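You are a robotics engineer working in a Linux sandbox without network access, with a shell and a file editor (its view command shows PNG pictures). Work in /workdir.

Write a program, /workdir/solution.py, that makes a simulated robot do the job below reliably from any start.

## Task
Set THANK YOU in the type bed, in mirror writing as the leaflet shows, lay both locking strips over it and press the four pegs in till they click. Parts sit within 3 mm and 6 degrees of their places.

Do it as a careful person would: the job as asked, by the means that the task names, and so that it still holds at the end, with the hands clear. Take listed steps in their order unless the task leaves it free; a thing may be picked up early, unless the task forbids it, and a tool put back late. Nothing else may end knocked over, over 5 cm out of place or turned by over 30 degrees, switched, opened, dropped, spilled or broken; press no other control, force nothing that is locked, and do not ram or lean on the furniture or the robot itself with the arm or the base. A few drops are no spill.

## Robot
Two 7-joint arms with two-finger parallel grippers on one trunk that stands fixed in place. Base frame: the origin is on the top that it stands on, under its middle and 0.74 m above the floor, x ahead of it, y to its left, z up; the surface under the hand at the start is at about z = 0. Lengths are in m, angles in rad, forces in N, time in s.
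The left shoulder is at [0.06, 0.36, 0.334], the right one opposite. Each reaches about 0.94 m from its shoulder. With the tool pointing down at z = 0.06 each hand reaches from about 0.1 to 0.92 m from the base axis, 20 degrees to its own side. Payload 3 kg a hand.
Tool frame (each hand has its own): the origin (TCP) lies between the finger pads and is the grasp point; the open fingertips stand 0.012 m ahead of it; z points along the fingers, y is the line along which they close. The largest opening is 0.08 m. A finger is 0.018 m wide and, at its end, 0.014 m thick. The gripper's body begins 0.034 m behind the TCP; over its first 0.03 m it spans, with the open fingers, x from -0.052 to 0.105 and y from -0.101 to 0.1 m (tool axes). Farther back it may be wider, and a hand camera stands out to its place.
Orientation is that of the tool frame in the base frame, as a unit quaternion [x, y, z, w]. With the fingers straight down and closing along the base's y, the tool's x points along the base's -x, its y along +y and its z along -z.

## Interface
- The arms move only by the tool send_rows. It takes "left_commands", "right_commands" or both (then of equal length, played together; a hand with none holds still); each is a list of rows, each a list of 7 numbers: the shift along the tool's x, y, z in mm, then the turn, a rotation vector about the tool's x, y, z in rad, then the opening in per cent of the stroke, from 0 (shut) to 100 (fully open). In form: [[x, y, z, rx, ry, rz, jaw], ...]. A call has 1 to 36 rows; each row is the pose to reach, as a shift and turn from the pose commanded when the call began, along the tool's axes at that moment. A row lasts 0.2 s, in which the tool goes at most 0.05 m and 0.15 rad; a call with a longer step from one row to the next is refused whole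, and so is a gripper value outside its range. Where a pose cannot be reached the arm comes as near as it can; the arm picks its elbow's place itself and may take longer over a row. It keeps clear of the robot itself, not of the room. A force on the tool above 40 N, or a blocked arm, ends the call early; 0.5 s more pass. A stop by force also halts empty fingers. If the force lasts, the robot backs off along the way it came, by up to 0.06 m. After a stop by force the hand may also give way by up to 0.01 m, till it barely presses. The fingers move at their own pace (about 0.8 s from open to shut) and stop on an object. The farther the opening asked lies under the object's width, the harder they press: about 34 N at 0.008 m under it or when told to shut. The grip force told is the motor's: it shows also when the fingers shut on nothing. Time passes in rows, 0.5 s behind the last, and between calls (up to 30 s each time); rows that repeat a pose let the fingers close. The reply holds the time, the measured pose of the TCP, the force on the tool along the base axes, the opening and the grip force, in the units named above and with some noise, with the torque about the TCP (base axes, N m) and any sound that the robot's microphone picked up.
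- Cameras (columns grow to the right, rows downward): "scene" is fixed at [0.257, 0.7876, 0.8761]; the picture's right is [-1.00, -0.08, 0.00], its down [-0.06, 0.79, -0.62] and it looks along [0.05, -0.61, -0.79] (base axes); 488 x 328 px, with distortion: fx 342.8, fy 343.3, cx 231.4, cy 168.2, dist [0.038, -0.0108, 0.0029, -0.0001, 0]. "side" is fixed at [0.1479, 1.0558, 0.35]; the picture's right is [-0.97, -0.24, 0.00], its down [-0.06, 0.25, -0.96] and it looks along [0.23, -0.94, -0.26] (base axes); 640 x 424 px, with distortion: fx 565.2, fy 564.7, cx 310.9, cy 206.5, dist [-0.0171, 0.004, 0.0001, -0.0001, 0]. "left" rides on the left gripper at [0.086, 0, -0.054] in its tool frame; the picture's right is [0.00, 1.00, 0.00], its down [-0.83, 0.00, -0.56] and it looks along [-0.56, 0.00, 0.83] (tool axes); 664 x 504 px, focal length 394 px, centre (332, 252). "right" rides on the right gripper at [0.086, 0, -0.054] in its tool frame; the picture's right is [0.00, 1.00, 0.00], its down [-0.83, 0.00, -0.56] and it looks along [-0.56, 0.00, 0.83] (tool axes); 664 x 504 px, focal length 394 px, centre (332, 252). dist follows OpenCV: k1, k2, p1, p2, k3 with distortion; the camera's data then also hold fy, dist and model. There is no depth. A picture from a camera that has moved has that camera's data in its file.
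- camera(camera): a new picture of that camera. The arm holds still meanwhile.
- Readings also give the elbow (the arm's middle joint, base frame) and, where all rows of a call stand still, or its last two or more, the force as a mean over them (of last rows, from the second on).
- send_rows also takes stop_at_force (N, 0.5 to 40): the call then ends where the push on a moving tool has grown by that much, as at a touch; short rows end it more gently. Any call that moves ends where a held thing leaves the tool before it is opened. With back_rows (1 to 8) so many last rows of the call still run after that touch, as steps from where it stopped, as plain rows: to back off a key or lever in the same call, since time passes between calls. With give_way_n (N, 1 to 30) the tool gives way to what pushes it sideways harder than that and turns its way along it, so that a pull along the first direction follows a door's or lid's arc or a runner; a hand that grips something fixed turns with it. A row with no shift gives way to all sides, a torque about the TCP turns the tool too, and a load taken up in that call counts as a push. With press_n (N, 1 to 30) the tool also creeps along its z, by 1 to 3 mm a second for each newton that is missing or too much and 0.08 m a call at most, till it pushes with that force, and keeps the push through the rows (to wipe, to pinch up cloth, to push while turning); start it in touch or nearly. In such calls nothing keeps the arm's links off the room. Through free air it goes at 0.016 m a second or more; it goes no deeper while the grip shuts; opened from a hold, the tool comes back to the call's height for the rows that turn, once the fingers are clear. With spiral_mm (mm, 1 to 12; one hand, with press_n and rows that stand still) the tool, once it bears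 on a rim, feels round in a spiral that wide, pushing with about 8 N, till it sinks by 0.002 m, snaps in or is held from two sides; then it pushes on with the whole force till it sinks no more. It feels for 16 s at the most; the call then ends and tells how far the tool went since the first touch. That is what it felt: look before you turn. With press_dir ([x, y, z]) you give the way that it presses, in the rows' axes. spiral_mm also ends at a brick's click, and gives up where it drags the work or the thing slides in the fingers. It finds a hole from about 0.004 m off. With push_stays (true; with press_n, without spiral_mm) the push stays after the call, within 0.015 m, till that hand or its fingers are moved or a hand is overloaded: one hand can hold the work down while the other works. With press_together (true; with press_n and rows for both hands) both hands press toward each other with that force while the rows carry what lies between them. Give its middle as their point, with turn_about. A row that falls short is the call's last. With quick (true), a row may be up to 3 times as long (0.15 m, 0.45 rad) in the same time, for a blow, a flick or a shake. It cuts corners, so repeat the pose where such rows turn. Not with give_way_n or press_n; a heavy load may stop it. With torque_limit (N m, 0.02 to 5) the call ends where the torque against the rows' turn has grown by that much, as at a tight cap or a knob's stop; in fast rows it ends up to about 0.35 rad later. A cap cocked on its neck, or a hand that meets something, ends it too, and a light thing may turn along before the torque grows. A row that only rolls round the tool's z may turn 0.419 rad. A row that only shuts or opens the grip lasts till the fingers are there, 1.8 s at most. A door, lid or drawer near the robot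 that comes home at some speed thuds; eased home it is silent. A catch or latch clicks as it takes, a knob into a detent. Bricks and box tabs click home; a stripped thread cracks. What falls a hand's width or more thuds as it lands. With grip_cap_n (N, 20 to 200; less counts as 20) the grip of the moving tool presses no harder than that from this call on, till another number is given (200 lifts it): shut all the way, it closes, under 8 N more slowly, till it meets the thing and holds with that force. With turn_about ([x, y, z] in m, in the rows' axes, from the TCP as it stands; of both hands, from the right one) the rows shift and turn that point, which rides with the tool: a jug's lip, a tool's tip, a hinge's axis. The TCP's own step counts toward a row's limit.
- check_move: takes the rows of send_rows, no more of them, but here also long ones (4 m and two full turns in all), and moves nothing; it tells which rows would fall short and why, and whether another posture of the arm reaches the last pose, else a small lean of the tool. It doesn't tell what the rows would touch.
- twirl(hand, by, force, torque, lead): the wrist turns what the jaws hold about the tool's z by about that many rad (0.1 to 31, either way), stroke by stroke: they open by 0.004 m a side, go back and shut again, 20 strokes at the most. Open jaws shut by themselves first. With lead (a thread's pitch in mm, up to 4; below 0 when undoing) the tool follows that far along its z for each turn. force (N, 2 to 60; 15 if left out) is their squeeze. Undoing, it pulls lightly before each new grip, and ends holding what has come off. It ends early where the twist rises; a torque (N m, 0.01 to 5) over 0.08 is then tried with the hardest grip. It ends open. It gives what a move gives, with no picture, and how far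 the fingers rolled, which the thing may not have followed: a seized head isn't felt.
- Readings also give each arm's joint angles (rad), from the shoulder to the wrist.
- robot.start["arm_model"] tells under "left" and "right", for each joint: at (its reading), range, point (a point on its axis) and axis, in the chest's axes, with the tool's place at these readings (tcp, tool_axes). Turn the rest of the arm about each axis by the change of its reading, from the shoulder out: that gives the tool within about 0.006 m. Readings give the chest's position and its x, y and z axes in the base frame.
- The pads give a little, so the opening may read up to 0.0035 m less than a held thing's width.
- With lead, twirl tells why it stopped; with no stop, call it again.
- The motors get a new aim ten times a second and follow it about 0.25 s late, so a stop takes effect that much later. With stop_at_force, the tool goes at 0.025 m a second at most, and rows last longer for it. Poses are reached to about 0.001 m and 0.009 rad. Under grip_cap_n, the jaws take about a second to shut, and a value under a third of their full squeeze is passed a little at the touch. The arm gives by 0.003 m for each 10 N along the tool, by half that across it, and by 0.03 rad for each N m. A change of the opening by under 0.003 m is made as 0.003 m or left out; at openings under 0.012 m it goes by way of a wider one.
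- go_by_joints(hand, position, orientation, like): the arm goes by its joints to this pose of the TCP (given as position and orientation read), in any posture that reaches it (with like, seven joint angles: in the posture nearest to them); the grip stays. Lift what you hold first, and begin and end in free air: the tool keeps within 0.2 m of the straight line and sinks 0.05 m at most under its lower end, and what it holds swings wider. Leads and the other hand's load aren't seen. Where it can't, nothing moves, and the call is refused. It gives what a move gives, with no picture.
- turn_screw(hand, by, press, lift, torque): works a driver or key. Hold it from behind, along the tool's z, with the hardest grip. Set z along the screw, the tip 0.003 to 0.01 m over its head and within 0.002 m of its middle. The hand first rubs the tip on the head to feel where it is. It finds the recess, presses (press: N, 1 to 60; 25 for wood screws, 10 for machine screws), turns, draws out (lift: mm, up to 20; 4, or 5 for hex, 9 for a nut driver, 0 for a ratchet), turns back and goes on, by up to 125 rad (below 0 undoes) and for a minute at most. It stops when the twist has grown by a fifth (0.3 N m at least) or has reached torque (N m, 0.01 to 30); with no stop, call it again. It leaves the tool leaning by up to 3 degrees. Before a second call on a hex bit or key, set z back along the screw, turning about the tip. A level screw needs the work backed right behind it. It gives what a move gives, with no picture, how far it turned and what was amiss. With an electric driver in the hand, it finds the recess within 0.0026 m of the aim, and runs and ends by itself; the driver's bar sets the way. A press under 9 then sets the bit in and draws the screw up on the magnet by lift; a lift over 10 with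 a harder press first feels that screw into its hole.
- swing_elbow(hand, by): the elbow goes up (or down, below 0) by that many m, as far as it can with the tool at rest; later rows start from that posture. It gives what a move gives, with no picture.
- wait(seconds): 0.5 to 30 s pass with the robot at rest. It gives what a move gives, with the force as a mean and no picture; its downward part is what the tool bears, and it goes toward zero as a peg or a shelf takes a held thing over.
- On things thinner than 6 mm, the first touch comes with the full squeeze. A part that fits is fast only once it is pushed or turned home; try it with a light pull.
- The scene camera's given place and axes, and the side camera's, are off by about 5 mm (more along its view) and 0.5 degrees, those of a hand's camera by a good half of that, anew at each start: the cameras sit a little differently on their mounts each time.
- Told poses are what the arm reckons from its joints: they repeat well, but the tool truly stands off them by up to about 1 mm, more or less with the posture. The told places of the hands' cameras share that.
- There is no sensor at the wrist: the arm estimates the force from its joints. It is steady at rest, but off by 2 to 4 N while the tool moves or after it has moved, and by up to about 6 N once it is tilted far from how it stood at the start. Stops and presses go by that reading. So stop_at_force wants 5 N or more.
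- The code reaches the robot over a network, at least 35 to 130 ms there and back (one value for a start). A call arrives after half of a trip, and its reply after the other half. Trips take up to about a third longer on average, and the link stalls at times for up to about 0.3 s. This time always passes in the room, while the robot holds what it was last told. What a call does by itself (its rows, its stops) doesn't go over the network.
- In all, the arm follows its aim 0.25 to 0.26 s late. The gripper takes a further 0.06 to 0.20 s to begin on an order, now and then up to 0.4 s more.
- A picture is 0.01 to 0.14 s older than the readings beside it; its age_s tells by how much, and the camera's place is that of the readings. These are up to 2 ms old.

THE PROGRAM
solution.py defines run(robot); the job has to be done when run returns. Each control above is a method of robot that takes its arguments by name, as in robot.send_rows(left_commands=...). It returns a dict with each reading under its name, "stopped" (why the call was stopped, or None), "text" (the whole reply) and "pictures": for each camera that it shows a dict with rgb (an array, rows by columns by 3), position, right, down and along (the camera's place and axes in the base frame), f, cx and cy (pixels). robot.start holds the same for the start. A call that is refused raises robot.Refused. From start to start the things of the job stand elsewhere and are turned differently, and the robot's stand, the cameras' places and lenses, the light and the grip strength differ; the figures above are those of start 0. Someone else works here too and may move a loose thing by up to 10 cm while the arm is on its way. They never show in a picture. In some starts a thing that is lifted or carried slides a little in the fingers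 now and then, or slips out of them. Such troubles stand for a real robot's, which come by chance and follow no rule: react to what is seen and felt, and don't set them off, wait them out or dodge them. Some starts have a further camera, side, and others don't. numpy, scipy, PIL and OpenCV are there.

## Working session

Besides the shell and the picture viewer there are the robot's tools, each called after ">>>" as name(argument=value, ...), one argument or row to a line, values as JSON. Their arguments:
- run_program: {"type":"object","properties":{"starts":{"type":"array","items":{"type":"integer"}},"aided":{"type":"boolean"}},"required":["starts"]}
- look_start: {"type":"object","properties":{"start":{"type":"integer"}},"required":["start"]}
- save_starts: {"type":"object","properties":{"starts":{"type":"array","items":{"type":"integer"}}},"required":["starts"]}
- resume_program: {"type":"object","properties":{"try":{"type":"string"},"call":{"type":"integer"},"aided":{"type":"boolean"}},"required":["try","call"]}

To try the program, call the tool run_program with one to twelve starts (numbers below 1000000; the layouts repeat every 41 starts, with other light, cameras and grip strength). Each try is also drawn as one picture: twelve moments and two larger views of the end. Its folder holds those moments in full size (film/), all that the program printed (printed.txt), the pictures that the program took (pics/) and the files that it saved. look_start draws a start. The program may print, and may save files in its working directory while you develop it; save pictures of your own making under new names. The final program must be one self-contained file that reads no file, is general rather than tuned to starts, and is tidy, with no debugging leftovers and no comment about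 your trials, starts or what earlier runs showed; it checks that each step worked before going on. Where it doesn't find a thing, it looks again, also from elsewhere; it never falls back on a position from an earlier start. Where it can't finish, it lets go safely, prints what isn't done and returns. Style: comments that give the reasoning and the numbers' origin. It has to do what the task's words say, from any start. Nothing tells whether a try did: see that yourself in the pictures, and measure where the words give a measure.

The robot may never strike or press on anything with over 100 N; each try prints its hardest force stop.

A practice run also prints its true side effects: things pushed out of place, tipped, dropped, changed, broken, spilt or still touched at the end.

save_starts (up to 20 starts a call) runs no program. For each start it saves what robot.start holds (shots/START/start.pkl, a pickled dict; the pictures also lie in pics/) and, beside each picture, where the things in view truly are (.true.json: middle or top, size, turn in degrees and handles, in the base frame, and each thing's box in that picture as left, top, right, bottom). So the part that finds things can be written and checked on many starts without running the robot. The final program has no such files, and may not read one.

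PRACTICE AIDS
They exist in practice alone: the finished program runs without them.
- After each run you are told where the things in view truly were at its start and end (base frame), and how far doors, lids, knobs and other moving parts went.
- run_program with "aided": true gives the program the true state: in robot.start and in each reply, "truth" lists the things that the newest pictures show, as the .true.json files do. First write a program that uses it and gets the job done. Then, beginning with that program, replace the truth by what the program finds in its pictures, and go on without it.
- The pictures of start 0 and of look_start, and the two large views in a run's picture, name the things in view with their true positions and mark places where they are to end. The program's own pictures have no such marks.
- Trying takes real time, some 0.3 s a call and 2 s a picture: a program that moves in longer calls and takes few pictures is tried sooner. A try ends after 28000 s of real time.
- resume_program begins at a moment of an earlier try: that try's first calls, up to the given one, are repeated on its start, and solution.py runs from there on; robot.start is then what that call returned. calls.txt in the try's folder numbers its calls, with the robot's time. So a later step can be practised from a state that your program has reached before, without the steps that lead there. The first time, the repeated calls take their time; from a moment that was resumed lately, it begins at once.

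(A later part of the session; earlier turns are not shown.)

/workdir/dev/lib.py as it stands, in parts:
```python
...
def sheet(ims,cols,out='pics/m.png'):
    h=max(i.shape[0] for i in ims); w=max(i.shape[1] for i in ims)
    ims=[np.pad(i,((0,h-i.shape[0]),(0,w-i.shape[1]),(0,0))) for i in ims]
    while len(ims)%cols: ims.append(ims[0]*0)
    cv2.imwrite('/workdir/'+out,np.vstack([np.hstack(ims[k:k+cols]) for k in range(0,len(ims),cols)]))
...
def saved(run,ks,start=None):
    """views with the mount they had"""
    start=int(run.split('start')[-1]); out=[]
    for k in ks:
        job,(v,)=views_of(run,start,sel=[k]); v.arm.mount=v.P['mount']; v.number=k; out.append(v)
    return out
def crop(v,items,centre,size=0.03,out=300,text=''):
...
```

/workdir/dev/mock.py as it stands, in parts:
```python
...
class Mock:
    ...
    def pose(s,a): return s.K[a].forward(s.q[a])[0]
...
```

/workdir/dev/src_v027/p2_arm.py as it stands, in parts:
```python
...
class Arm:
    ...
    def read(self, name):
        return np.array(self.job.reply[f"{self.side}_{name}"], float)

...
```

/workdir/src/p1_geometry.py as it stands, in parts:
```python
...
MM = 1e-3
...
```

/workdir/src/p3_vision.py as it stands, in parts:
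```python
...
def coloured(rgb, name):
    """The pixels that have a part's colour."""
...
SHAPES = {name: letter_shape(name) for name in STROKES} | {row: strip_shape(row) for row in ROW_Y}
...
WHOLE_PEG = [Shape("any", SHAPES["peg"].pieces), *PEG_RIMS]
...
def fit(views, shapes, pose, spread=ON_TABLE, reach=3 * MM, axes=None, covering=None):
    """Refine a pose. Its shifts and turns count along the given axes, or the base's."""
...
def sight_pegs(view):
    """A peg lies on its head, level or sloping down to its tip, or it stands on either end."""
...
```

```bash
cd /workdir && cat dev/lib.py; cat src/p3_vision.py | sed -n 1,400p
```

```text
import glob,pickle,sys,json,time
exec(compile(''.join(open(f).read() for f in sorted(glob.glob('/workdir/src/p*.py'))),'SRC','exec'))
np.set_printoptions(precision=3,suppress=True,linewidth=170)
def load(f): return pickle.load(open(f,'rb'))
class R0:
    def __init__(s,start): s.start=load(f'/workdir/shots/{start%41}/start.pkl')
def views_of(run,start,job=None,sel=None):
    job=job or Job(R0(start)); out=[]
    for f in sorted(glob.glob(run+'/v*.pkl')):
        if sel and int(f[-7:-4]) not in sel: continue
        P=load(f); job.reply=P['read']; v=View(P,job.arms[P['cam']=='right']); v.P=P; v.f=f; out.append(v)
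    return job,out
def draw(view,items,scale=1):
    im=cv2.resize(np.ascontiguousarray(view.P['rgb'][...,::-1]),None,fx=scale,fy=scale,interpolation=cv2.INTER_CUBIC)
    h=cv2.resize(view.hidden.astype(np.uint8),None,fx=scale,fy=scale,interpolation=0)
    cv2.drawContours(im,cv2.findContours(h,cv2.RETR_LIST,cv2.CHAIN_APPROX_NONE)[0],-1,(255,255,0),1)
    for shapes,pose,label in items:
        loc=inverse(view.pose)@pose
        for sh in shapes:
            p,n=outline(view,sh.pieces,loc)
            for u in (view.pixels(apply(loc,p))+0.5)*scale-0.5: cv2.circle(im,tuple(np.round(np.clip(u,-1e4,1e4)).astype(int)),0 if scale<2 else 1,(255,0,0),-1)
        u=np.clip((view.project(pose[:3,3])*scale),-1e4,1e4).astype(int)
        if label: cv2.putText(im,label,(u[0]+10,u[1]+22),0,0.45,(255,0,0),1)
    return im
def sheet(ims,cols,out='pics/m.png'):
    h=max(i.shape[0] for i in ims); w=max(i.shape[1] for i in ims)
    ims=[np.pad(i,((0,h-i.shape[0]),(0,w-i.shape[1]),(0,0))) for i in ims]
    while len(ims)%cols: ims.append(ims[0]*0)
    cv2.imwrite('/workdir/'+out,np.vstack([np.hstack(ims[k:k+cols]) for k in range(0,len(ims),cols)]))
def short(n): return n[7].upper() if 'block' in n else n.split()[0] if 'strip' in n else 'peg' if 'peg' in n else n
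def prepared(run,s):
    job,V=views_of(run,s)
    job.table.bed=bed=best_fit(find_bed(v) for v in V[:4]).pose; ag=[]
    for arm in job.arms:
        vs=[v for v in V if v.arm is arm and v.clear(v.project(bed[:3,3])) and v.distance(bed[:3,3])>0.2]
        if vs: c=fit_mount(arm,vs,bed); ag.append((len(vs),round(float(c.agreement),2))); arm.bed=c.pose
    job.table.leaflet=find_leaflet(V[:2],bed).pose
    return job,V,ag
def compare(v,S):
    """rows: name, status, errors"""
    out=[]; used=set()
    for t in v.P['truth']:
        n=short(t['name'])
        if n not in SHAPES: continue
        c=np.array(t['centre']); top=c+[0,0,0.018*(n in STROKES)]
        mid=lambda s:apply(s.pose,[0,0,0])[:2]
        near=[k for k,s in enumerate(S) if np.linalg.norm(mid(s)-c[:2])<0.015]
        if not near:
            L=t['size'][0]/2 if n in ROW_Y else 0.012; a=t['yaw']*DEG
            pts=[top+L*np.array([np.cos(a),np.sin(a),0])*k+0.013*j*np.array([-np.sin(a),np.cos(a),0]) for k in(-1,0,1) for j in(-1,1)]
            if v.clear(v.project(pts)).all(): out.append((n,'MISS',round(v.distance(c),2),0,0,0,c))
            continue
        s=S[near[0]]; used.add(near[0])
        if n=='peg': z=s.pose[:3,2]; dy=wrap(2*(np.arctan2(z[1],z[0])-t['yaw']*DEG))/2
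        else:
            dy=wrap(heading(s.pose)-t['yaw']*DEG)
            if n in HALF_TURN_ALIKE: dy=wrap(2*dy)/2
        out.append((n,'ok' if s.name==n else 'WRONG '+s.name,round(s.distance,2),round(float(s.agreement),2),round(float(np.linalg.norm(mid(s)-c[:2])*1000),1),round(float(dy/DEG),1),c))
    for k,s in enumerate(S):
        if k not in used: out.append((s.name,'FALSE',round(s.distance,2),round(float(s.agreement),2),0,0,s.pose[:3,3]))
    return out
def saved(run,ks,start=None):
    """views with the mount they had"""
    start=int(run.split('start')[-1]); out=[]
    for k in ks:
        job,(v,)=views_of(run,start,sel=[k]); v.arm.mount=v.P['mount']; v.number=k; out.append(v)
    return out
def crop(v,items,centre,size=0.03,out=300,text=''):
    c=v.project(centre); r=size*v.focal/v.distance(centre); sc=out/(2*r)
    M=np.array([[sc,0,-(c[0]-r)*sc],[0,sc,-(c[1]-r)*sc]])
    im=cv2.warpAffine(np.ascontiguousarray(v.P['rgb'][...,::-1]),M,(out,out),flags=cv2.INTER_CUBIC)
    h=cv2.warpAffine(v.hidden.astype(np.uint8),M,(out,out),flags=0)
    cv2.drawContours(im,cv2.findContours(h,cv2.RETR_LIST,cv2.CHAIN_APPROX_NONE)[0],-1,(255,255,0),1)
    for shapes,pose in items:
        loc=inverse(v.pose)@pose
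        for sh in shapes:
            p,n,e,f=find_edges(v,sh,loc,2,v.hidden)
            u=v.pixels(apply(loc,p)); miss=abs(((u-e)*n).sum(1))
            for a,m,ff in zip(u@M[:,:2].T+M[:,2],miss,f): cv2.circle(im,tuple(np.round(a).astype(int)),1,(255,0,0) if ff and m<max(1,0.35e-3*v.focal/v.distance(centre)) else (0,255,255),-1)
    cv2.putText(im,text,(3,14),0,0.5,(255,255,255),1)
    return im
def restored(run,call,view):
    """job with the state of that call and the readings of that view"""
    job,(v,)=views_of(run,int(run.split('start')[-1]),sel=[view]); S=load(f'{run}/state{call}.pkl')
    T = job.table; T.bed, T.leaflet, T.rack = S['bed'], S['leaflet'], S['rack']
    for n, pose, d, pl in S['parts']: T.parts.append(Part(n, pose, d)); T.parts[-1].placed = pl
    for a, (a.mount, a.bed, h, g, a.in_hand, a.opening) in zip(job.arms, S['arms']):
        a.held = None if h is None else T.parts[h]; a.grasp = g and Grasp(*g)
    return job,v
def tags(run):
    return [(int(f[-7:-4]),P['tag'],P['cam'],P['read']['time_s']) for f in sorted(glob.glob(run+'/v*.pkl')) for P in [load(f)]]


# ---------------------------------------------------------------- what the things look like

def hues(rgb):
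    """Log ratios red/green and green/blue: they hardly change with light and shade.
    The added 12 keeps the grain of dark pixels down."""
    logs = np.log(rgb + 12)
    return logs[..., 0] - logs[..., 1], logs[..., 1] - logs[..., 2]


# How much of each colour a pair of hues has. Wood lies between (0.1, 0.15) and (0.5, 0.6),
# letters near (1.1, 0.15), pink (0.55, -0.1), green (-0.9, 0.1), brass (0.4, 1.2), grey (0, 0).
COLOURS = {"red": (1, -0.75), "pink": (1, -1.4), "green": (-1, 0), "brass": (0, 1),
           "wood": (0.7, 0.7), "grey": (-0.7, -0.7)}


def colour(rgb, name):
    if name == "dark":
        return -np.log(rgb.mean(-1) + 12)
    (first, second), weights = hues(rgb), COLOURS[name]
    return weights[0] * first + weights[1] * second


def coloured(rgb, name):
    """The pixels that have a part's colour."""
    amount = colour(rgb, name)
    if name == "brass":   # warm light takes the wood close to brass, so compare with the wood
        mask = amount > np.median(amount[amount > min(0.15, amount.mean())]) + 0.25
    elif name == "pink":
        mask = (amount > 0.25) & (hues(rgb)[1] < 0.08)
    else:
        mask = amount > {"red": 0.27, "green": 0.35}[name]
    return cv2.morphologyEx(mask.astype(np.uint8), cv2.MORPH_CLOSE, np.ones((3, 3))) > 0


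# A shape is a union of convex pieces (arrays of corners) that stands out by one colour.
Shape = namedtuple("Shape", "colour pieces")


def corners_of(box):
    return apply(box.pose, list(itertools.product(*np.outer(box.half + box.pad, (-1, 1)))))


def arc(angles, middle, height):
    return [(np.cos(a), middle + height * np.sin(a)) for a in np.radians(angles)]


# Middle lines of the mirrored letters, in half widths and half heights. E and L are spares.
LETTER_HALF, STROKE_RADIUS = np.array([6.7 * MM, 8.7 * MM]), 1.55 * MM
STROKES = {
    "T": [[(-1, 1), (1, 1)], [(0, 1), (0, -1)]],
    "H": [[(-1, -1), (-1, 1)], [(1, -1), (1, 1)], [(-1, 0), (1, 0)]],
    "A": [[(-1, -1), (0, 1), (1, -1)], [(-0.7, -0.42), (0.7, -0.42)]],
    "N": [[(-1, 1), (-1, -1), (1, 1), (1, -1)]],
    "K": [[(1, -1), (1, 1)], [(1, -0.15), (-0.9, 1)], [(0.3, 0.2), (-1, -1)]],
    "Y": [[(-1, 1), (0, 0), (1, 1)], [(0, 0), (0, -1)]],
    "O": [arc(range(0, 361, 30), 0, 1)],
    "U": [[(-1, 1), *arc(range(180, 361, 30), -0.3, 0.7), (1, 1)]],
    "E": [[(-0.85, 1), (1, 1), (1, -1), (-0.85, -1)], [(1, 0), (-0.47, 0)]],
    "L": [[(0.9, 1), (0.9, -1), (-0.8, -1)]],
}
HALF_TURN_ALIKE = ("H", "N", "O", "long", "short")


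def letter_shape(letter):
    return Shape("red", [np.vstack([disc(STROKE_RADIUS, (BODY[2], BLOCK_TOP), *LETTER_HALF * end, 12)
                                    for end in ends])
                         for line in STROKES[letter] for ends in zip(line, line[1:])])


def strip_shape(row):
    """Two rails, a bar between each two windows, and two end plates with round corners.
    Only the top face: the walls lie in the shade."""
    heights, end, corner = [STRIP_THICK], STRIP_LENGTH[row] / 2, 4 * MM
    middles, rail = [x for x, _ in pocket_places(row)], (STRIP_WIDTH - WINDOW[1]) / 2
    pieces = [slab((PITCH - WINDOW[0], STRIP_WIDTH - MM), heights, x + PITCH / 2)
              for x in middles[:-1]]
    for sign in (-1, 1):
        pieces.append(slab((2 * middles[-1] + PITCH, rail), heights, 0,
                           sign * (STRIP_WIDTH - rail) / 2))
        pieces.append(np.vstack(
            [slab((0, STRIP_WIDTH), heights, sign * (middles[-1] + WINDOW[0] / 2))]
            + [disc(corner, heights, sign * (end - corner), y * (STRIP_WIDTH / 2 - corner), 12)
               for y in (-1, 1)]))
    return Shape("green" if row == "long" else "pink", pieces)


BEVEL = 1.5 * MM
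SHAPES = {name: letter_shape(name) for name in STROKES} | {row: strip_shape(row) for row in ROW_Y}
HEAD_FACE = disc(HEAD_RADIUS - BEVEL, [PEG_HALF])
HEAD_CAP = np.vstack([HEAD_FACE, disc(HEAD_RADIUS, [PEG_HALF - BEVEL])])
SHAPES["peg"] = Shape("brass", [
    np.vstack([HEAD_CAP, disc(HEAD_RADIUS, [0])]),
    np.vstack([disc(SHANK_RADIUS, (MM, BEVEL - PEG_HALF)), disc(SHANK_RADIUS - BEVEL, [-PEG_HALF])])])
# A peg mirrors the strips, so over the bed any change of colour counts as an edge. Seen from the
# head's end its outline fits two slants; the rims of the head's bevel tell them apart.
PEG_RIMS = [Shape("any", [HEAD_FACE]), Shape("any", [HEAD_CAP])]
PEG_HEAD = [Shape("any", SHAPES["peg"].pieces[:1]), *PEG_RIMS]
WHOLE_PEG = [Shape("any", SHAPES["peg"].pieces), *PEG_RIMS]
BLOCK_WOOD = Shape("wood", [   # the foot has a 2 mm chamfer that leads it into its pocket
    np.vstack([slab(FOOT, (2 * MM, FOOT[2])), slab(np.array(FOOT) - 4 * MM, [0])]),
    np.vstack([slab(BODY, (MM, BODY[2] - BEVEL)), slab(np.array(BODY) - 2 * BEVEL, [BODY[2]])])])
BED_SHAPES = [Shape("dark", [slab(POCKET_SIZE, [BED_TOP], *place[:2, 3])
                             for place in LETTER_PLACE.values()]),
              Shape("brass", [disc(SOCKET_RADII[1], (BED_TOP, SOCKET_TOP), *place[:2, 3])
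                              for place in PEG_PLACES])]
LEAFLET_SHAPE = Shape("grey", [apply(turn("x", -LEAFLET_LEAN),
                                     slab((LEAFLET_WIDTH, 0), (0.002, 0.3)))])


# ---------------------------------------------------------------- pictures

class View:
    """A picture from a hand's camera."""

    def __init__(self, picture, arm):
        self.rgb = cv2.GaussianBlur(picture["rgb"].astype(np.float32), (0, 0), 0.7)
        self.arm, self.tool, self.fingers = arm, arm.pose, arm.fingers()
        self.links = np.vstack([arm.spheres()[:7], arm.other.spheres()])   # what may be in the way
        self.focal = picture["f"]
        self.centre = np.array([picture["cx"], picture["cy"]]) - 0.5   # as an array index
        self.told = shift(*picture["position"])
        axes = np.array([picture["right"], picture["down"], picture["along"]]).T
        self.told[:3, :3] = Rotation.from_matrix(axes).as_matrix()

    @property
    def pose(self):
        return self.told @ self.arm.mount

    def pixels(self, local):
        """Where points given in the camera's frame appear."""
        return self.focal * local[..., :2] / np.maximum(local[..., 2:], 1e-3) + self.centre

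    def project(self, points):
        return self.pixels(apply(inverse(self.pose), points))

    def ground(self, pixels, height):
        """The points at this height that these pixels show; far off, above the horizon."""
        pose, offsets = self.pose, (np.atleast_2d(pixels) - self.centre) / self.focal
        rays = np.c_[offsets, np.ones(len(offsets))] @ pose[:3, :3].T
        return pose[:3, 3] + rays * (height - pose[2, 3]) / np.minimum(rays[:, 2:], -0.05)

    def distance(self, point):
        return np.linalg.norm(point - self.pose[:3, 3])

    def sample(self, image, pixels):
        return cv2.remap(image, pixels.astype(np.float32), None, cv2.INTER_LINEAR,
                         borderMode=cv2.BORDER_REPLICATE)

    def paint(self, pieces, grow):
        """A mask of the picture's rim and of convex pieces given in the base frame."""
        mask = np.zeros(self.rgb.shape[:2], np.uint8)
        for piece in pieces:
            hull = cv2.convexHull(np.clip(self.project(piece), -1e4, 1e4).astype(np.float32))
            cv2.fillConvexPoly(mask, np.round(hull * 16).astype(np.int32), 1, shift=4)
        mask[[0, -1]] = mask[:, [0, -1]] = 1
        return cv2.dilate(mask, np.ones((2 * grow + 1,) * 2, np.uint8)) > 0

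    @cached_property
    def hidden(self):
        return self.paint(self.fingers, grow=5)

    def clear(self, pixels, hidden=None):
        """Which of these pixels are in the picture and not covered by the fingers, or the given mask."""
        hidden = self.hidden if hidden is None else hidden
        index = np.clip(np.round(pixels), 0, np.array(hidden.shape[::-1]) - 1).astype(int)
        return ~hidden[index[..., 1], index[..., 0]]

    def shows(self, spots, table):
        """On which of these spots of the table a part would be in plain view."""
        eye = self.pose[:3, 3]
        corners = spots[:, None] + slab((0.04, 0.04), (0, BLOCK_TOP))
        distances = np.linalg.norm(eye - spots, axis=1)
        return (self.clear(self.project(corners)).all(1) & (distances < min(0.5, 1.5 * eye[2]))
                & Obstacles(table.tall_solids(), self.links).let_see(eye, spots + [0, 0, 0.01]))

    def near(self, mask, point, radius):
        """The pixels of the mask that seem to lie within this distance of the point."""
        pixels, reach = np.argwhere(mask)[:, ::-1], radius * self.focal / self.distance(point)
        return pixels[np.linalg.norm(pixels - self.project(point), axis=1) < reach]

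    def blobs(self, mask, height, areas):
        """Patches of the mask whose area, if they lie at this height, is in the given range:
        their pixels and the points that those show."""
        count, labels, stats, middles = cv2.connectedComponentsWithStats(
            (mask & ~self.hidden).astype(np.uint8))
        for label in np.flatnonzero(stats[1:, cv2.CC_STAT_AREA] >= 8) + 1:
            distance = self.distance(self.ground(middles[label], height)[0])
            # A pixel near the picture's rim takes in a smaller angle.
            pixel_area = self.focal / np.linalg.norm([*middles[label] - self.centre, self.focal]) ** 3
            if areas[0] < stats[label, cv2.CC_STAT_AREA] * pixel_area * distance ** 2 < areas[1]:
                left, top, width, rows = stats[label, :4]
                pixels = np.argwhere(labels[top:top + rows, left:left + width] == label)
                pixels = pixels[:, ::-1] + [left, top]
                yield pixels, self.ground(pixels, height)


# ---------------------------------------------------------------- fitting outlines

def outline(view, pieces, pose):
    """Points of a shape that lie on its outline in the picture, and the outward directions
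    there. The pose is the shape's in the camera's frame."""
    points, normals, owners, sides = [], [], [], []
    for number, piece in enumerate(pieces):
        local = apply(pose, piece)
        if local[:, 2].min() < 0.02:
            continue
        pixels = view.pixels(local)
        ring = cv2.convexHull(pixels.astype(np.float32), returnPoints=False)[:, 0]
        following = np.roll(ring, -1)
        runs = pixels[following] - pixels[ring]
        lengths = np.linalg.norm(runs, axis=1) + 1e-9
        outward = runs[:, ::-1] * [1, -1] / lengths[:, None]
        ends = np.cumsum(lengths)
        marks = np.arange(0.5, ends[-1], np.clip(ends[-1] / 40, 2, 7))
        side = np.searchsorted(ends, marks)
        share = 1 - (ends[side] - marks) / lengths[side]
        points.append(piece[ring[side]] + share[:, None] * (piece[following] - piece[ring])[side])
        normals.append(outward[side])
        owners.append(np.full(len(side), number))
        sides.append((number, outward, (outward * pixels[ring]).sum(1)))
    if not points:
        return np.zeros((0, 3)), np.zeros((0, 2))
    points, normals, owners = np.vstack(points), np.vstack(normals), np.concatenate(owners)
    beside = view.pixels(apply(pose, points)) + 1.5 * normals
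    keep = np.ones(len(points), bool)
    for number, outward, levels in sides:
        keep &= (owners == number) | ((beside @ outward.T - levels).max(1) > 0)
    return points[keep], normals[keep]


def find_edges(view, shape, pose, reach, hidden):
    """Look across the outline, up to `reach` pixels each way, for where the colour ends.
    Returns the points, their directions, the edges' pixels and whether each was found."""
    points, normals = outline(view, shape.pieces, pose)
    pixels = view.pixels(apply(pose, points))
    visible = view.clear(pixels, hidden)
    points, normals, pixels = points[visible], normals[visible], pixels[visible]
    if not len(points):
        return points, normals, pixels, np.zeros(0, bool)
    steps = np.arange(-reach - 3, reach + 3.1, 0.5)
    profiles = view.sample(view.rgb, pixels[:, None] + steps[:, None] * normals[:, None])
    if shape.colour == "any":
        drops = np.linalg.norm(gaussian_filter1d(np.log(profiles + 12), 1.6, axis=1, order=1), axis=2)
    else:
        amounts = colour(profiles, shape.colour)
        if shape.colour in ("green", "pink"):   # a strip's walls differ from its top by shade alone
            amounts *= profiles.mean(2) / 130
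        drops = -2 * gaussian_filter1d(amounts, 1.6, axis=1, order=1)
    peaks = (drops >= np.roll(drops, 1, 1)) & (drops >= np.roll(drops, -1, 1))
    best = (drops * peaks * (abs(steps) <= reach) * np.exp(-0.5 * (steps / reach) ** 2)).argmax(1)
    each = np.arange(len(points))
    found = (drops[each, best] > 0.025) & (abs(steps[best]) <= reach)
    # Log colours put a blurred edge too far to the dark side; plain values place it fairly.
    slopes = gaussian_filter1d(profiles, 1.6, axis=1, order=1)
    strength = (slopes * slopes[each, best][:, None]).sum(2)
    best = (strength * (abs(steps - steps[best, None]) <= 1)).argmax(1).clip(1, len(steps) - 2)
    before, at, after = (strength[each, best + k] for k in (-1, 0, 1))
    fraction = (0.5 * (before - after) / np.minimum(before - 2 * at + after, -1e-9)).clip(-1, 1)
    return points, normals, pixels + (steps[best] + 0.5 * fraction)[:, None] * normals, found


# agreement: the share of the visible outline that lies on an edge; seen: its length in points.
Fit = namedtuple("Fit", "pose agreement seen")


def adjust(views, shapes, placing, spread, reach, covering=None):
    """Least squares for the numbers that placing(numbers, view) turns into the thing's pose in
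    the camera's frame. They start at 0 and are expected within `spread`. The search narrows
    from `reach` (m) down to 2 pixels. The pieces that cover the thing are the fingers, unless
    others are given. Returns the numbers, the agreement and the points seen."""
    spread = np.asarray(spread, float)
    free, numbers = np.flatnonzero(spread), np.zeros(len(spread))
    hidden = [view.hidden if covering is None else view.paint(covering, 4) for view in views]
    for share in (1, 0.6, 0.3, 0.15, 0):
        edges = []
        for view, mask in zip(views, hidden):
            pose = placing(numbers, view)
            per_metre = view.focal / np.linalg.norm(pose[:3, 3])
            width = max(2.0, round(share * reach * per_metre))
            parts = zip(*(find_edges(view, shape, pose, width, mask) for shape in shapes))
            edges.append((view, *map(np.concatenate, parts), width, per_metre))
        found = np.concatenate([edge[4] for edge in edges])
        widths, scales = (np.concatenate([np.full(len(edge[4]), edge[k]) for edge in edges])
                          for k in (5, 6))
        if found.sum() < 8:
            return numbers, 0.0, len(found)

        def misses(numbers):
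            return np.concatenate([
                ((view.pixels(apply(placing(numbers, view), points)) - pixels) * normals).sum(1)
                for view, points, normals, pixels, *_ in edges])

        miss = misses(numbers)
        slopes = np.array([(misses(numbers + 1e-5 * np.eye(len(spread))[k]) - miss) / 1e-5
                           for k in free]).T
        step = np.zeros(len(free))
        for _ in range(5):
            # Neighbouring points err alike, so each counts as if it were off by 1.5 pixels.
            weights = found / (1 + ((miss + slopes @ step) / (0.3 * widths)) ** 2) / 1.5 ** 2
            step = -np.linalg.solve(slopes.T * weights @ slopes + np.diag(spread[free] ** -2.0),
                                    slopes.T * weights @ miss + numbers[free] / spread[free] ** 2)
        numbers[free] += step
    close = abs(misses(numbers)) < np.maximum(1.0, 0.35 * MM * scales)
    return numbers, (found & close).mean(), len(found)


ON_TABLE = (0.01, 0.01, 0, 0, 0, 0.3)


def fit(views, shapes, pose, spread=ON_TABLE, reach=3 * MM, axes=None, covering=None):
    """Refine a pose. Its shifts and turns count along the given axes, or the base's."""
    frame = np.eye(4) if axes is None else axes.copy()
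    frame[:3, 3] = pose[:3, 3]
    rest = inverse(frame) @ pose
    cameras = {view: inverse(view.pose) @ frame for view in views}
    twist, agreement, seen = adjust(
        views, shapes, lambda twist, view: cameras[view] @ from_twist(twist) @ rest,
        spread, reach, covering)
    return Fit(frame @ from_twist(twist) @ rest, agreement, seen)


def best_fit(fits):
    return max(fits, key=lambda fit: fit.agreement, default=Fit(None, 0.0, 0))


def fit_bed_near(view, bed):
    """The rows of pockets have many false fits, so several starts are tried."""
    starts = ((0, 0), (-0.01, 0), (0.01, 0), (0, -0.01), (0, 0.01))
    return best_fit(fit([view], BED_SHAPES, bed @ shift(x, y), reach=8 * MM) for x, y in starts)


def fit_mount(arm, views, bed):
    """The camera's mount (off by some 3 mm and 0.3 degrees) and the bed's pose, together."""
    def placing(numbers, view):
        return (inverse(view.told @ arm.mount @ from_twist(numbers[:6]))
                @ bed @ from_twist(numbers[6:]))

    def misses(numbers):
        return np.concatenate([numbers / spread] + [
            (view.pixels(apply(placing(numbers, view), sockets)) - seen).ravel() / 2
            for view, seen in sightings])

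    # First so that the bed lies where each picture alone has it, then edge by edge.
    spread = np.array([4 * MM] * 3 + [0.008] * 3 + [0.01, 0.01, 0.3 * MM, 0.001, 0.001, 0.05])
    sockets = np.array([place[:3, 3] for place in PEG_PLACES])
    sightings = [(view, view.project(apply(fit_bed_near(view, bed).pose, sockets)))
                 for view in views]
    rough = least_squares(misses, np.zeros(12), x_scale=spread, loss="soft_l1").x
    fine, agreement, seen = adjust(views, BED_SHAPES, lambda more, view: placing(rough + more, view),
                                   spread, 3 * MM)
    arm.mount = arm.mount @ from_twist((rough + fine)[:6])
    return Fit(bed @ from_twist((rough + fine)[6:]), agreement, seen)


# ---------------------------------------------------------------- finding things

def rectangle(points):
    """Pose (x along the long side) and size of the smallest rectangle round these points."""
    (x, y), size, angle = cv2.minAreaRect((points[:, :2] / MM).astype(np.float32))
    return flat(x * MM, y * MM, (angle + 90 * (size[1] > size[0])) * DEG), np.sort(size)[::-1] * MM


def find_bed(view):
    """A grey patch of the bed's size that has its pockets and sockets."""
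    grey = (colour(view.rgb, "wood") < 0.1) & (colour(view.rgb, "green") < 0.35)
    grey &= view.rgb.mean(2) < 190
    grey = cv2.morphologyEx(grey.astype(np.uint8), cv2.MORPH_OPEN, np.ones((3, 3))) > 0
    fits = []
    for _, points in view.blobs(grey, BED_TOP, (0.008, 0.045)):
        pose, size = rectangle(points)
        if (abs(size - BED_SIZE) < 0.045).all():
            fits += [fit_bed_near(view, pose @ turn("z", half)) for half in (0, np.pi)]
    return best_fit(fit for fit in fits if fit.seen > 200)


def find_leaflet(views, bed):
    """The leaflet stands beyond the bed and faces it: search for pale paper on wood."""
    along = np.linspace(-0.195, 0.195, 14)
    rim = [(x, 0, 0.009, x, -0.012, 0) for x in along]
    rim += [(s * 0.203, 0, z, s * 0.225, 0, z) for s in (-1, 1) for z in (0.02, 0.04, 0.06)]
    lean = turn("x", -LEAFLET_LEAN)
    pairs = np.stack([apply(lean, np.array(rim)[:, :3]), np.array(rim)[:, 3:]], axis=1)
    pairs[len(along):, 1] = apply(lean, pairs[len(along):, 1])
    poses = np.array([bed @ flat(x, y, yaw * DEG) for x in np.arange(-0.25, 0.251, 0.01)
                      for y in np.arange(0.14, 0.4, 0.006) for yaw in range(-12, 13, 2)])
    points = np.einsum("nij,pj->npi", poses[:, :3, :3], pairs.reshape(-1, 3)) + poses[:, None, :3, 3]
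    scores = np.zeros(len(poses))
    for view in views:
        pixels = view.project(points)
        wood = view.sample(colour(view.rgb, "wood").clip(0.1, 0.3), pixels).reshape(len(poses), -1, 2)
        visible = view.clear(pixels).reshape(len(poses), -1, 2).all(2)
        scores += ((wood[..., 1] - wood[..., 0]) * visible).sum(1)
    return fit(views, [LEAFLET_SHAPE], poses[scores.argmax()], reach=8 * MM)


def find_rack(views):
    """Four dark holes in wood, 40 mm apart, in a row."""
    for view in views:
```

```bash
cd /workdir && cat src/p3_vision.py | sed -n 400,700p
```

```text
    for view in views:
        light = view.rgb.mean(2)
        around = cv2.medianBlur(view.rgb.astype(np.uint8), 31).astype(np.float32)
        dark = (light < 0.5 * around.mean(2)) & (colour(around, "wood") > 0.15)
        holes = np.array([points.mean(0)[:2] for _, points
                          in view.blobs(dark, RACK_SIZE[2], (20 * MM ** 2, 110 * MM ** 2))])
        for a, b in itertools.combinations(holes, 2):
            if (abs(np.linalg.norm(b - a) - 120 * MM) < 4 * MM
                    and cdist([a + (b - a) / 3, b + (a - b) / 3], holes).min(1).max() < 3 * MM):
                return flat(*(a + b) / 2, np.arctan2(*(b - a)[::-1]))
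    return None


PATCH = np.stack(np.meshgrid(*[np.arange(-16, 16.1, 0.8) * MM] * 2), axis=-1)


def unit_rows(rows):
    rows = rows - rows.mean(-1, keepdims=True)
    return rows / (np.linalg.norm(rows, axis=-1, keepdims=True) + 1e-9)


@cache
def letter_templates():
    """Each letter at every 6 degrees on PATCH, centred on its ink: letters, the blocks' poses
    on the patch, and the pictures as unit rows."""
    letters, poses, rows, grid = [], [], [], PATCH.reshape(-1, 2)
    for letter, lines in STROKES.items():
        ink = np.vstack([np.linspace(a, b, 24) for line in lines for a, b in zip(line, line[1:])])
        ink = ink * LETTER_HALF
        middle = grid[cdist(grid, ink).min(1) < STROKE_RADIUS].mean(0)
        for yaw in np.arange(0, 360, 6) * DEG:
            pose = turn("z", yaw) @ shift(*-middle)
            inked = ink @ pose[:2, :2].T + pose[:2, 3]
            letters.append(letter)
            poses.append(pose)
            rows.append((0.5 + (STROKE_RADIUS - cdist(grid, inked).min(1)) / (2 * MM)).clip(0, 1))
    return letters, poses, unit_rows(np.array(rows))


Sighting = namedtuple("Sighting", "name pose agreement distance")


def sight_blocks(view):
    red = colour(view.rgb, "red")
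    letters, poses, templates = letter_templates()
    height = BLOCK_TOP - MM
    for _, points in view.blobs(coloured(view.rgb, "red"), height, (35 * MM ** 2, 330 * MM ** 2)):
        middle = points.mean(0)
        if np.linalg.norm(points - middle, axis=1).max() > 19 * MM:
            continue
        patch = view.project(middle + np.dstack([PATCH, 0 * PATCH[..., 0]]))
        likeness = templates @ unit_rows(view.sample(red.clip(0.05, 0.7), patch).ravel())
        ranked = np.argsort(-likeness)
        rivals = [next(k for k in ranked if letters[k] == letter)
                  for letter in list(dict.fromkeys(letters[k] for k in ranked[:40]))[:2]]
        fits = [(letters[k], fit([view], [SHAPES[letters[k]]], shift(*middle[:2]) @ poses[k],
                                 reach=1.5 * MM), likeness[k])
                for k in rivals if likeness[k] > max(0.55, likeness.max() - 0.08)]
        if fits:
            letter, found, _ = max(fits, key=lambda each: each[1].agreement + each[2])
            yield letter, found


def sight_strips(view):
    for row in ROW_Y:
        mask = coloured(view.rgb, SHAPES[row].colour)
        for _, points in view.blobs(mask, STRIP_THICK, (0.0012, 0.008)):
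            pose, size = rectangle(points)
            missing = STRIP_LENGTH[row] - size[0]
            if -0.018 < missing < 0.45 * STRIP_LENGTH[row] and abs(size[1] - STRIP_WIDTH) < 0.018:
                # One end may be hidden or out of the picture.
                yield row, best_fit(fit([view], [SHAPES[row]], pose @ shift(x), reach=4 * MM)
                                    for x in (0, -missing / 2, missing / 2))


def sight_pegs(view):
    """A peg lies on its head, level or sloping down to its tip, or it stands on either end."""
    rests = [flat(0, 0, yaw * DEG, HEAD_RADIUS * np.cos(slope)) @ turn("y", np.pi / 2 - slope)
             for yaw in range(0, 360, 15) for slope in (0, PEG_SLOPE)]
    rests += [shift(z=PEG_HALF) @ turn("x", over) for over in (0, np.pi)]
    # The peg's outline has its middle 3.5 mm inside the head.
    middles = [apply(rest, (0, 0, 3.5 * MM)) for rest in rests]
    for pixels, _ in view.blobs(coloured(view.rgb, "brass"), HEAD_RADIUS, (90 * MM ** 2, 520 * MM ** 2)):
        poses = [shift(*view.ground(pixels.mean(0), middle[2])[0] - middle) @ rest
                 for rest, middle in zip(rests, middles)]

        def overlap(pose):
            hulls = [cv2.convexHull(view.project(apply(pose, piece)).astype(np.float32))
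                     for piece in SHAPES["peg"].pieces]
            corner = pixels.min(0) - 20
            drawn = np.zeros((np.ptp(pixels, axis=0) + 41)[::-1], np.uint8)
            for hull in hulls:
                cv2.fillConvexPoly(drawn, np.round(hull - corner).astype(np.int32), 1)
            shared = drawn[tuple((pixels - corner).T[::-1])].sum()
            return shared / (drawn.sum() + len(pixels) - shared)

        # From straight above the two ways of lying look much alike; level is the likelier one.
        poses.sort(key=overlap, reverse=True)
        sloping = [0.1 < pose[2, 2] < 0.9 for pose in poses]
        level, sloped = (best_fit(
            fit([view], [SHAPES["peg"]], pose, reach=2.5 * MM)
            for pose in [pose for pose, slopes in zip(poses, sloping) if slopes == wanted][:2])
            for wanted in (False, True))
        yield "peg", sloped if sloped.agreement > level.agreement + 0.1 else level


def in_plain_view(view, name, pose):
    """A part that is cut off may pass for another. Half of a strip is enough, though."""
    points = apply(pose, np.vstack(SHAPES[name].pieces))
    return view.clear(view.project(points)).mean() > (0.45 if name in ROW_Y else 0.97)


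def sight_parts(view, table):
    """The loose parts that a picture shows resting on the table. Prints on the leaflet and the
    wall are told by the line of sight, and so is what is in the bed."""
    tall, sightings = Obstacles(table.tall_solids()), []
    # True fits agree along some three quarters of the outline or more, less for shiny pegs.
    for finder, least in ((sight_blocks, 0.75), (sight_strips, 0.7), (sight_pegs, 0.6)):
        for name, found in finder(view):
            place = found.pose[:3, 3] + [0, 0, BLOCK_TOP * (name in STROKES)]
            raised = [place[2] + 0.012] + [LETTER_TOP - 0.01] * (name == "peg")
            over_bed = [apply(inverse(table.bed), view.ground(view.project(place), height)[0])
                        for height in raised]
            if (found.agreement > least and view.distance(place) < 0.52
                    and tall.let_see(view.pose[:3, 3], place) and in_plain_view(view, name, found.pose)
                    and all((abs(point[:2]) > np.array(BED_SIZE) / 2).any() for point in over_bed)):
                sightings.append(Sighting(name, found.pose, found.agreement, view.distance(place)))
    return sightings


# ---------------------------------------------------------------- finding a fallen part

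def stray_colour(view, name, table):
    """Two masks: the part's colour where no known thing accounts for it, and what can't be
    judged because a known thing of a like colour is in the way."""
    like = {"peg": ["peg"], "long": []}.get(name, [*STROKES, "short"])
    pieces = [apply(part.pose, piece) for part in table.parts if part.name in like
              for piece in SHAPES[part.name].pieces]
    if name in STROKES:   # the pink strip's shaded walls are as red as a letter
        pieces += [corners_of(part.solids(pad=MM)[0]) for part in table.parts if part.name == "short"]
    if name == "peg":
        pieces += [apply(table.bed, piece) for piece in BED_SHAPES[1].pieces]
    pieces.append(corners_of(leaflet_solids(table.leaflet)[0]))
    in_front = [piece for piece in pieces if apply(inverse(view.pose), piece)[:, 2].min() > 0.01]
    masked = view.hidden | view.paint(in_front, grow=5)
    return coloured(view.rgb, SHAPES[name].colour) & ~masked, masked


def stray_spots(view, name, table):
    """Pixels at the middles of patches that could be this part, the largest patch first."""
    tall, least = Obstacles(table.tall_solids()), {"peg": 70, "long": 900, "short": 600}.get(name, 8)
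    most = 400 if name in STROKES else 8000
    patches = view.blobs(stray_colour(view, name, table)[0], 0.02, (least * MM ** 2, most * MM ** 2))
    return [pixels.mean(0) for pixels, points in sorted(patches, key=lambda each: -len(each[0]))
            if view.distance(points.mean(0)) < 0.6 and tall.let_see(view.pose[:3, 3], points.mean(0))]


def apply_all(poses, points):
    return points @ poses[:, :3, :3].transpose(0, 2, 1) + poses[:, None, :3, 3]


def eyes_in(poses, view):
    """The camera's place in each of these frames."""
    return (view.pose[:3, 3] - poses[:, None, :3, 3]) @ poses[:, :3, :3]


@cache
def block_edges():
    """Points on a block's edges, the edges' directions, and the normals of the two faces that
    meet there. The faces between the foot and the body count as hidden."""
    rows, axes = [], np.eye(3)
    for box, inner in ((solid(np.eye(4), FOOT), 1), (solid(np.eye(4), BODY, FOOT[2]), -1)):
        for k, first, second, along in itertools.product(range(3), (-1, 1), (-1, 1), (-0.6, 0, 0.6)):
            normals = np.array([first * axes[k - 1], second * axes[k - 2]])
            point = apply(box.pose, (normals.sum(0) + along * axes[k]) * (box.half - BEVEL / 4))
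            rows.append([point, axes[k], *normals * (normals[:, 2:] != inner)])
    return np.array(rows).transpose(1, 0, 2)


def edge_misfit(view, middle):
    """A function that tells, for poses of a block, how far its edges are from edges of the
    picture that run the same way, in m."""
    points, directions, *normals = block_edges()
    light, scale = np.log(view.rgb.mean(2) + 12), view.distance(middle) / view.focal
    dx, dy = (cv2.Sobel(light, cv2.CV_32F, k, 1 - k) for k in (1, 0))
    edges = cv2.Canny(*((1000 * slope).astype(np.int16) for slope in (dx, dy)), 120, 240, L2gradient=True)
    ways, angles = 8, np.arctan2(dx, -dy)
    maps = np.array([cv2.distanceTransform(
        ((edges == 0) | (abs(wrap(2 * (angles - k * np.pi / ways))) > 0.7)).astype(np.uint8),
        cv2.DIST_L2, 3) for k in range(ways)])

    def misfit(poses):
        pixels, ahead = (view.project(apply_all(poses, points + step * directions)) for step in (0, MM))
        run, sight = ahead - pixels, eyes_in(poses, view) - points
        way = np.round(np.arctan2(run[..., 1], run[..., 0]) * ways / np.pi).astype(int) % ways
        shown = np.any([(sight * normal).sum(2) > 0 for normal in normals], axis=0) & view.clear(pixels)
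        x, y = np.round(pixels).astype(int).clip(0, np.array(light.shape[::-1]) - 1).transpose(2, 0, 1)
        gaps = np.minimum(maps[way, y, x] * scale, 5 * MM)
        return ((gaps * shown).sum(1) + 5 * MM) / (shown.sum(1) + 1)

    return misfit


def search_pose(views, name, spot, table):
    """The pose of a part that may lie any way up and on anything, from pictures taken all round
    it. The first picture has it at the pixel `spot`."""
    random, shape = np.random.default_rng(0), SHAPES[name]
    sizes = np.array([np.linalg.norm(np.ptp(piece, axis=0)) for piece in shape.pieces])
    chosen = random.choice(len(sizes), 80, p=sizes / sizes.sum())
    cloud = np.array([random.dirichlet((1, 1)) @ random.choice(shape.pieces[k], 2) for k in chosen])
    if name in ROW_Y:   # its shape is the top face alone, but the walls have the colour too
        cloud[:, 2] *= random.random(len(cloud))
    span = np.linalg.norm(cloud - cloud.mean(0), axis=1).max()
    masks = [stray_colour(view, name, table) for view in views]

    # Its height is where the other pictures have most of the colour.
    middle = max((views[0].ground(spot, height)[0] for height in np.arange(0, 0.08, 0.003)),
                 key=lambda point: sum(len(view.near(mask, point, 0.8 * span))
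                                       for view, (mask, _) in zip(views, masks)))

    def colour_misfit(view, mask, masked):
        """A function that tells how far the shape is from the colour and the colour from the shape."""
        found, scale = view.near(mask, middle, 1.7 * span), view.distance(middle) / view.focal
        samples = (random.choice(found, 20) if len(found) else np.zeros((1, 2))).astype(np.float32)
        to_colour = cv2.distanceTransform((~mask).astype(np.uint8), cv2.DIST_L2, 3) * ~masked
        weight = min(1.0, len(found) * scale ** 2 / (0.3 * span ** 2))

        def misfit(poses):
            pixels = view.project(apply_all(poses, cloud))
            shown = np.ones(pixels.shape[:2], bool)
            if name in STROKES:   # seen from behind, the body hides most of its letter
                eye = eyes_in(poses, view)
                share = (cloud[:, 2] - BODY[2]) / np.maximum(cloud[:, 2] - eye[..., 2], 1e-6)
                crossing = cloud[:, :2] + share[..., None] * (eye[..., :2] - cloud[:, :2])
                shown = (abs(crossing) > np.array(BODY[:2]) / 2 - BEVEL / 2).any(-1)
            outward = (np.minimum(view.sample(to_colour, pixels) * scale, span / 3) * shown).mean(1)
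            pixels = np.where(shown[..., None], pixels, 1e4).astype(np.float32)
            squares = ((pixels ** 2).sum(2)[..., None] - 2 * pixels @ samples.T).min(1)
            inward = np.sqrt(abs(squares + (samples ** 2).sum(1))) * scale
            return outward + weight * np.minimum(inward, span / 3).mean(1)

        return misfit

    body = Part(name, None).points()
    supports = Obstacles([TABLE_TOP] + [each for each in table.solids()
                                        if Obstacles([each]).distances(middle[None]) < span + 0.04])

    def rest_misfit(poses):
        """It neither sinks into the table nor floats."""
        points = apply_all(poses, body)
        afloat = supports.distances(points.reshape(-1, 3)).reshape(len(poses), -1).min(1)
        return np.maximum(np.maximum(-points[..., 2].min(1), afloat) - 3 * MM, 0)

    terms = [rest_misfit] + [colour_misfit(view, *pair) for view, pair in zip(views, masks)]
    if name in STROKES:   # a toppled block may show no more than a sliver of its letter
        terms += [edge_misfit(view, middle) for view in views]

    def placed(turns, middles):
        poses = np.tile(np.eye(4), (len(middles), 1, 1))
        poses[:, :3, :3] = turns.as_matrix()
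        if name in ROW_Y:   # a strip's faces are alike, so the upper one counts as its top
            poses[poses[:, 2, 2] < 0, :3, 1:3] *= -1
        poses[:, :3, 3] = middles - poses[:, :3, :3] @ cloud.mean(0)
        return poses

    # 6000 attitudes are some 13 degrees apart. Ever fewer of the best get ever smaller jolts.
    poses = placed(Rotation.from_quat(random.normal(size=(6000, 4))), np.tile(middle, (6000, 1)))
    costs = sum(term(poses) for term in terms)
    for jolt, keep in zip(np.geomspace(1, 0.06, 16), np.geomspace(300, 10, 16).astype(int)):
        tries = poses[np.argsort(costs)[:keep]].repeat(1800 // keep, axis=0)
        steps = jolt * random.normal(size=(len(tries), 6))
        steps[::1800 // keep] = 0
        tries = placed(Rotation.from_rotvec(0.2 * steps[:, :3]) * Rotation.from_matrix(tries[:, :3, :3]),
                       apply_all(tries, cloud.mean(0))[:, 0] + span / 4 * steps[:, 3:])
        costs = sum(term(tries) for term in terms).reshape(keep, -1)
        poses, costs = tries.reshape(keep, -1, 4, 4)[np.arange(keep), costs.argmin(1)], costs.min(1)
    # A block's four sides are much alike, and a narrow strip's colour tells little of its roll.
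    changes = ([turn("z", quarter * np.pi / 2) for quarter in range(4)] if name in STROKES
               else [turn("x", roll) for roll in (-0.2, 0, 0.2)] if name in ROW_Y else [np.eye(4)])
    found = best_fit(refit(views, name, pose @ change)
                     for pose in poses[np.argsort(costs)[:4]] for change in changes)
    return best_fit([found, refit(views, name, found.pose)])


def refit(views, name, pose):
    """Fit a part's outline all ways. Pictures from different postures disagree by a millimetre,
    so each is judged alone."""
    shapes = [Shape("any", BLOCK_WOOD.pieces)] if name in STROKES else [SHAPES[name]]
    found, alone = fit(views, shapes, pose, (3 * MM,) * 3 + (0.15,) * 3, 2.5 * MM), []
    for view in views:
        sight = apply(inverse(found.pose), view.pose[:3, 3])
        letter = [SHAPES[name]] * int(name in STROKES and sight[2] > 0.35 * np.linalg.norm(sight))
        alone.append(fit([view], shapes + letter, found.pose, (MM,) * 3 + (0.03,) * 3, 1.5 * MM))
    return found._replace(agreement=np.average([each.agreement for each in alone],
                                               weights=[each.seen + 1 for each in alone]))
```

```bash
cd /workdir && cat > /tmp/a.py <<'E'
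exec(open('/workdir/dev/lib.py').read())
run='/workdir/runs/032_start26'
ims=[]
for v in saved(run,[78,79,80,81]):
    c=np.array([0.229,-0.406,0.009])
    for n,f in sight_pegs(v):
        if np.linalg.norm(f.pose[:3,3]-c)<0.02:
            print(v.number,v.arm.side,f.agreement,f.seen,f.pose[:3,3],f.pose[:3,2], v.pose[:3,3])
            ims.append(crop(v,[],c,0.03,300,f'{v.number} {v.arm.side}'))
            ims.append(crop(v,[([SHAPES['peg']],f.pose)],c,0.03,300,f'{f.agreement:.2f}'))
sheet(ims,4)
E
python /tmp/a.py
```

```text
78 left 0.7083333333333334 48 [ 0.233 -0.4    0.009] [-0.65 -0.76  0.  ] [ 0.317 -0.299  0.085]
79 right 0.90625 64 [ 0.228 -0.409  0.009] [0.653 0.758 0.   ] [ 0.231 -0.4    0.167]
80 left 0.6875 48 [ 0.232 -0.4    0.009] [-0.66  -0.751  0.   ] [ 0.317 -0.3    0.085]
81 right 0.9365079365079365 63 [ 0.228 -0.409  0.009] [0.651 0.759 0.   ] [ 0.23  -0.401  0.167]
```

View /workdir/pics/m.png

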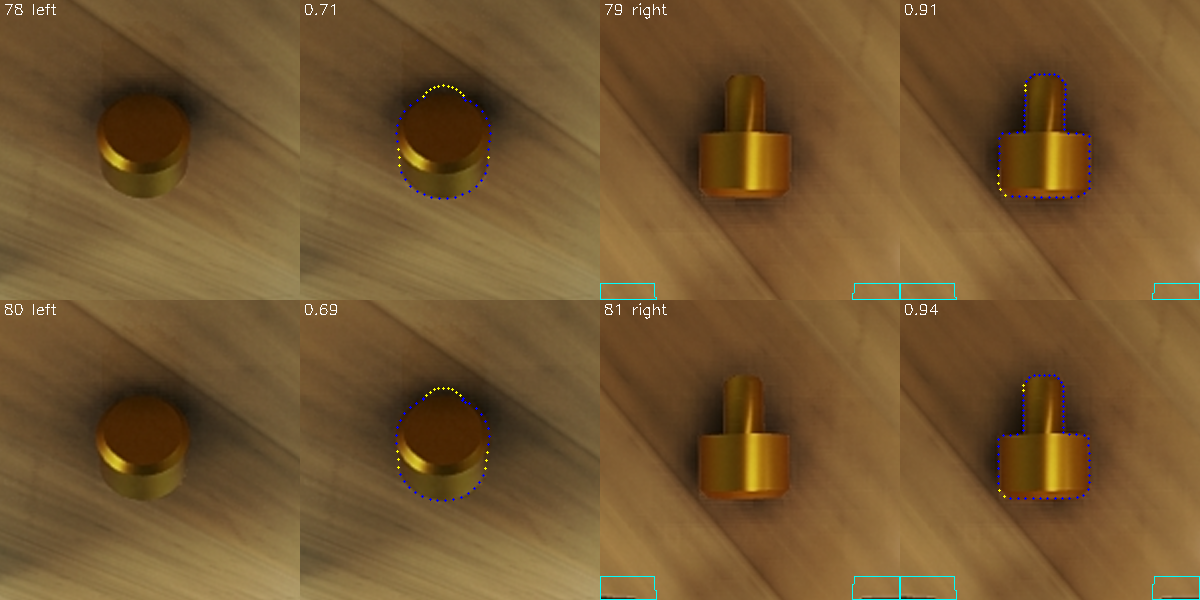

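```bash
cd /workdir && cat > /tmp/a.py <<'E'
exec(open('/workdir/dev/lib.py').read())
run='/workdir/runs/032_start26'
ims=[]
V=saved(run,[78,79,80,82])
c=np.array([0.229,-0.406,0.009])
true=[f for n,f in sight_pegs(V[1]) if np.linalg.norm(f.pose[:3,3]-c)<0.02][0].pose
for v in V:
    f=fit([v],[SHAPES['peg']],true,reach=2.5*MM)
    g=fit([v],WHOLE_PEG,true,reach=2.5*MM)
    s=[f for n,f in sight_pegs(v) if np.linalg.norm(f.pose[:3,3]-c)<0.02][0]
    h=fit([v],WHOLE_PEG,s.pose,reach=2.5*MM)
    print(v.number,f.agreement,g.agreement,'sighted',s.agreement,h.agreement)
    im=crop(v,[([SHAPES['peg']],f.pose)],c,0.03,300,f'{f.agreement:.2f}')
    ims.append(im)
    v.P['rgb']=np.dstack([coloured(v.rgb,'brass')*255]*3).astype(np.uint8)
    ims.append(crop(v,[],c,0.03,300,''))
sheet(ims,4)
E
python /tmp/a.py
```

```text
78 0.9130434782608695 0.8740157480314961 sighted 0.7083333333333334 0.4765625
79 0.90625 0.9225352112676056 sighted 0.90625 0.9225352112676056
80 0.8723404255319149 0.8267716535433071 sighted 0.6875 0.4375
82 0.8478260869565217 0.8492063492063492 sighted 0.6666666666666666 0.4330708661417323
```

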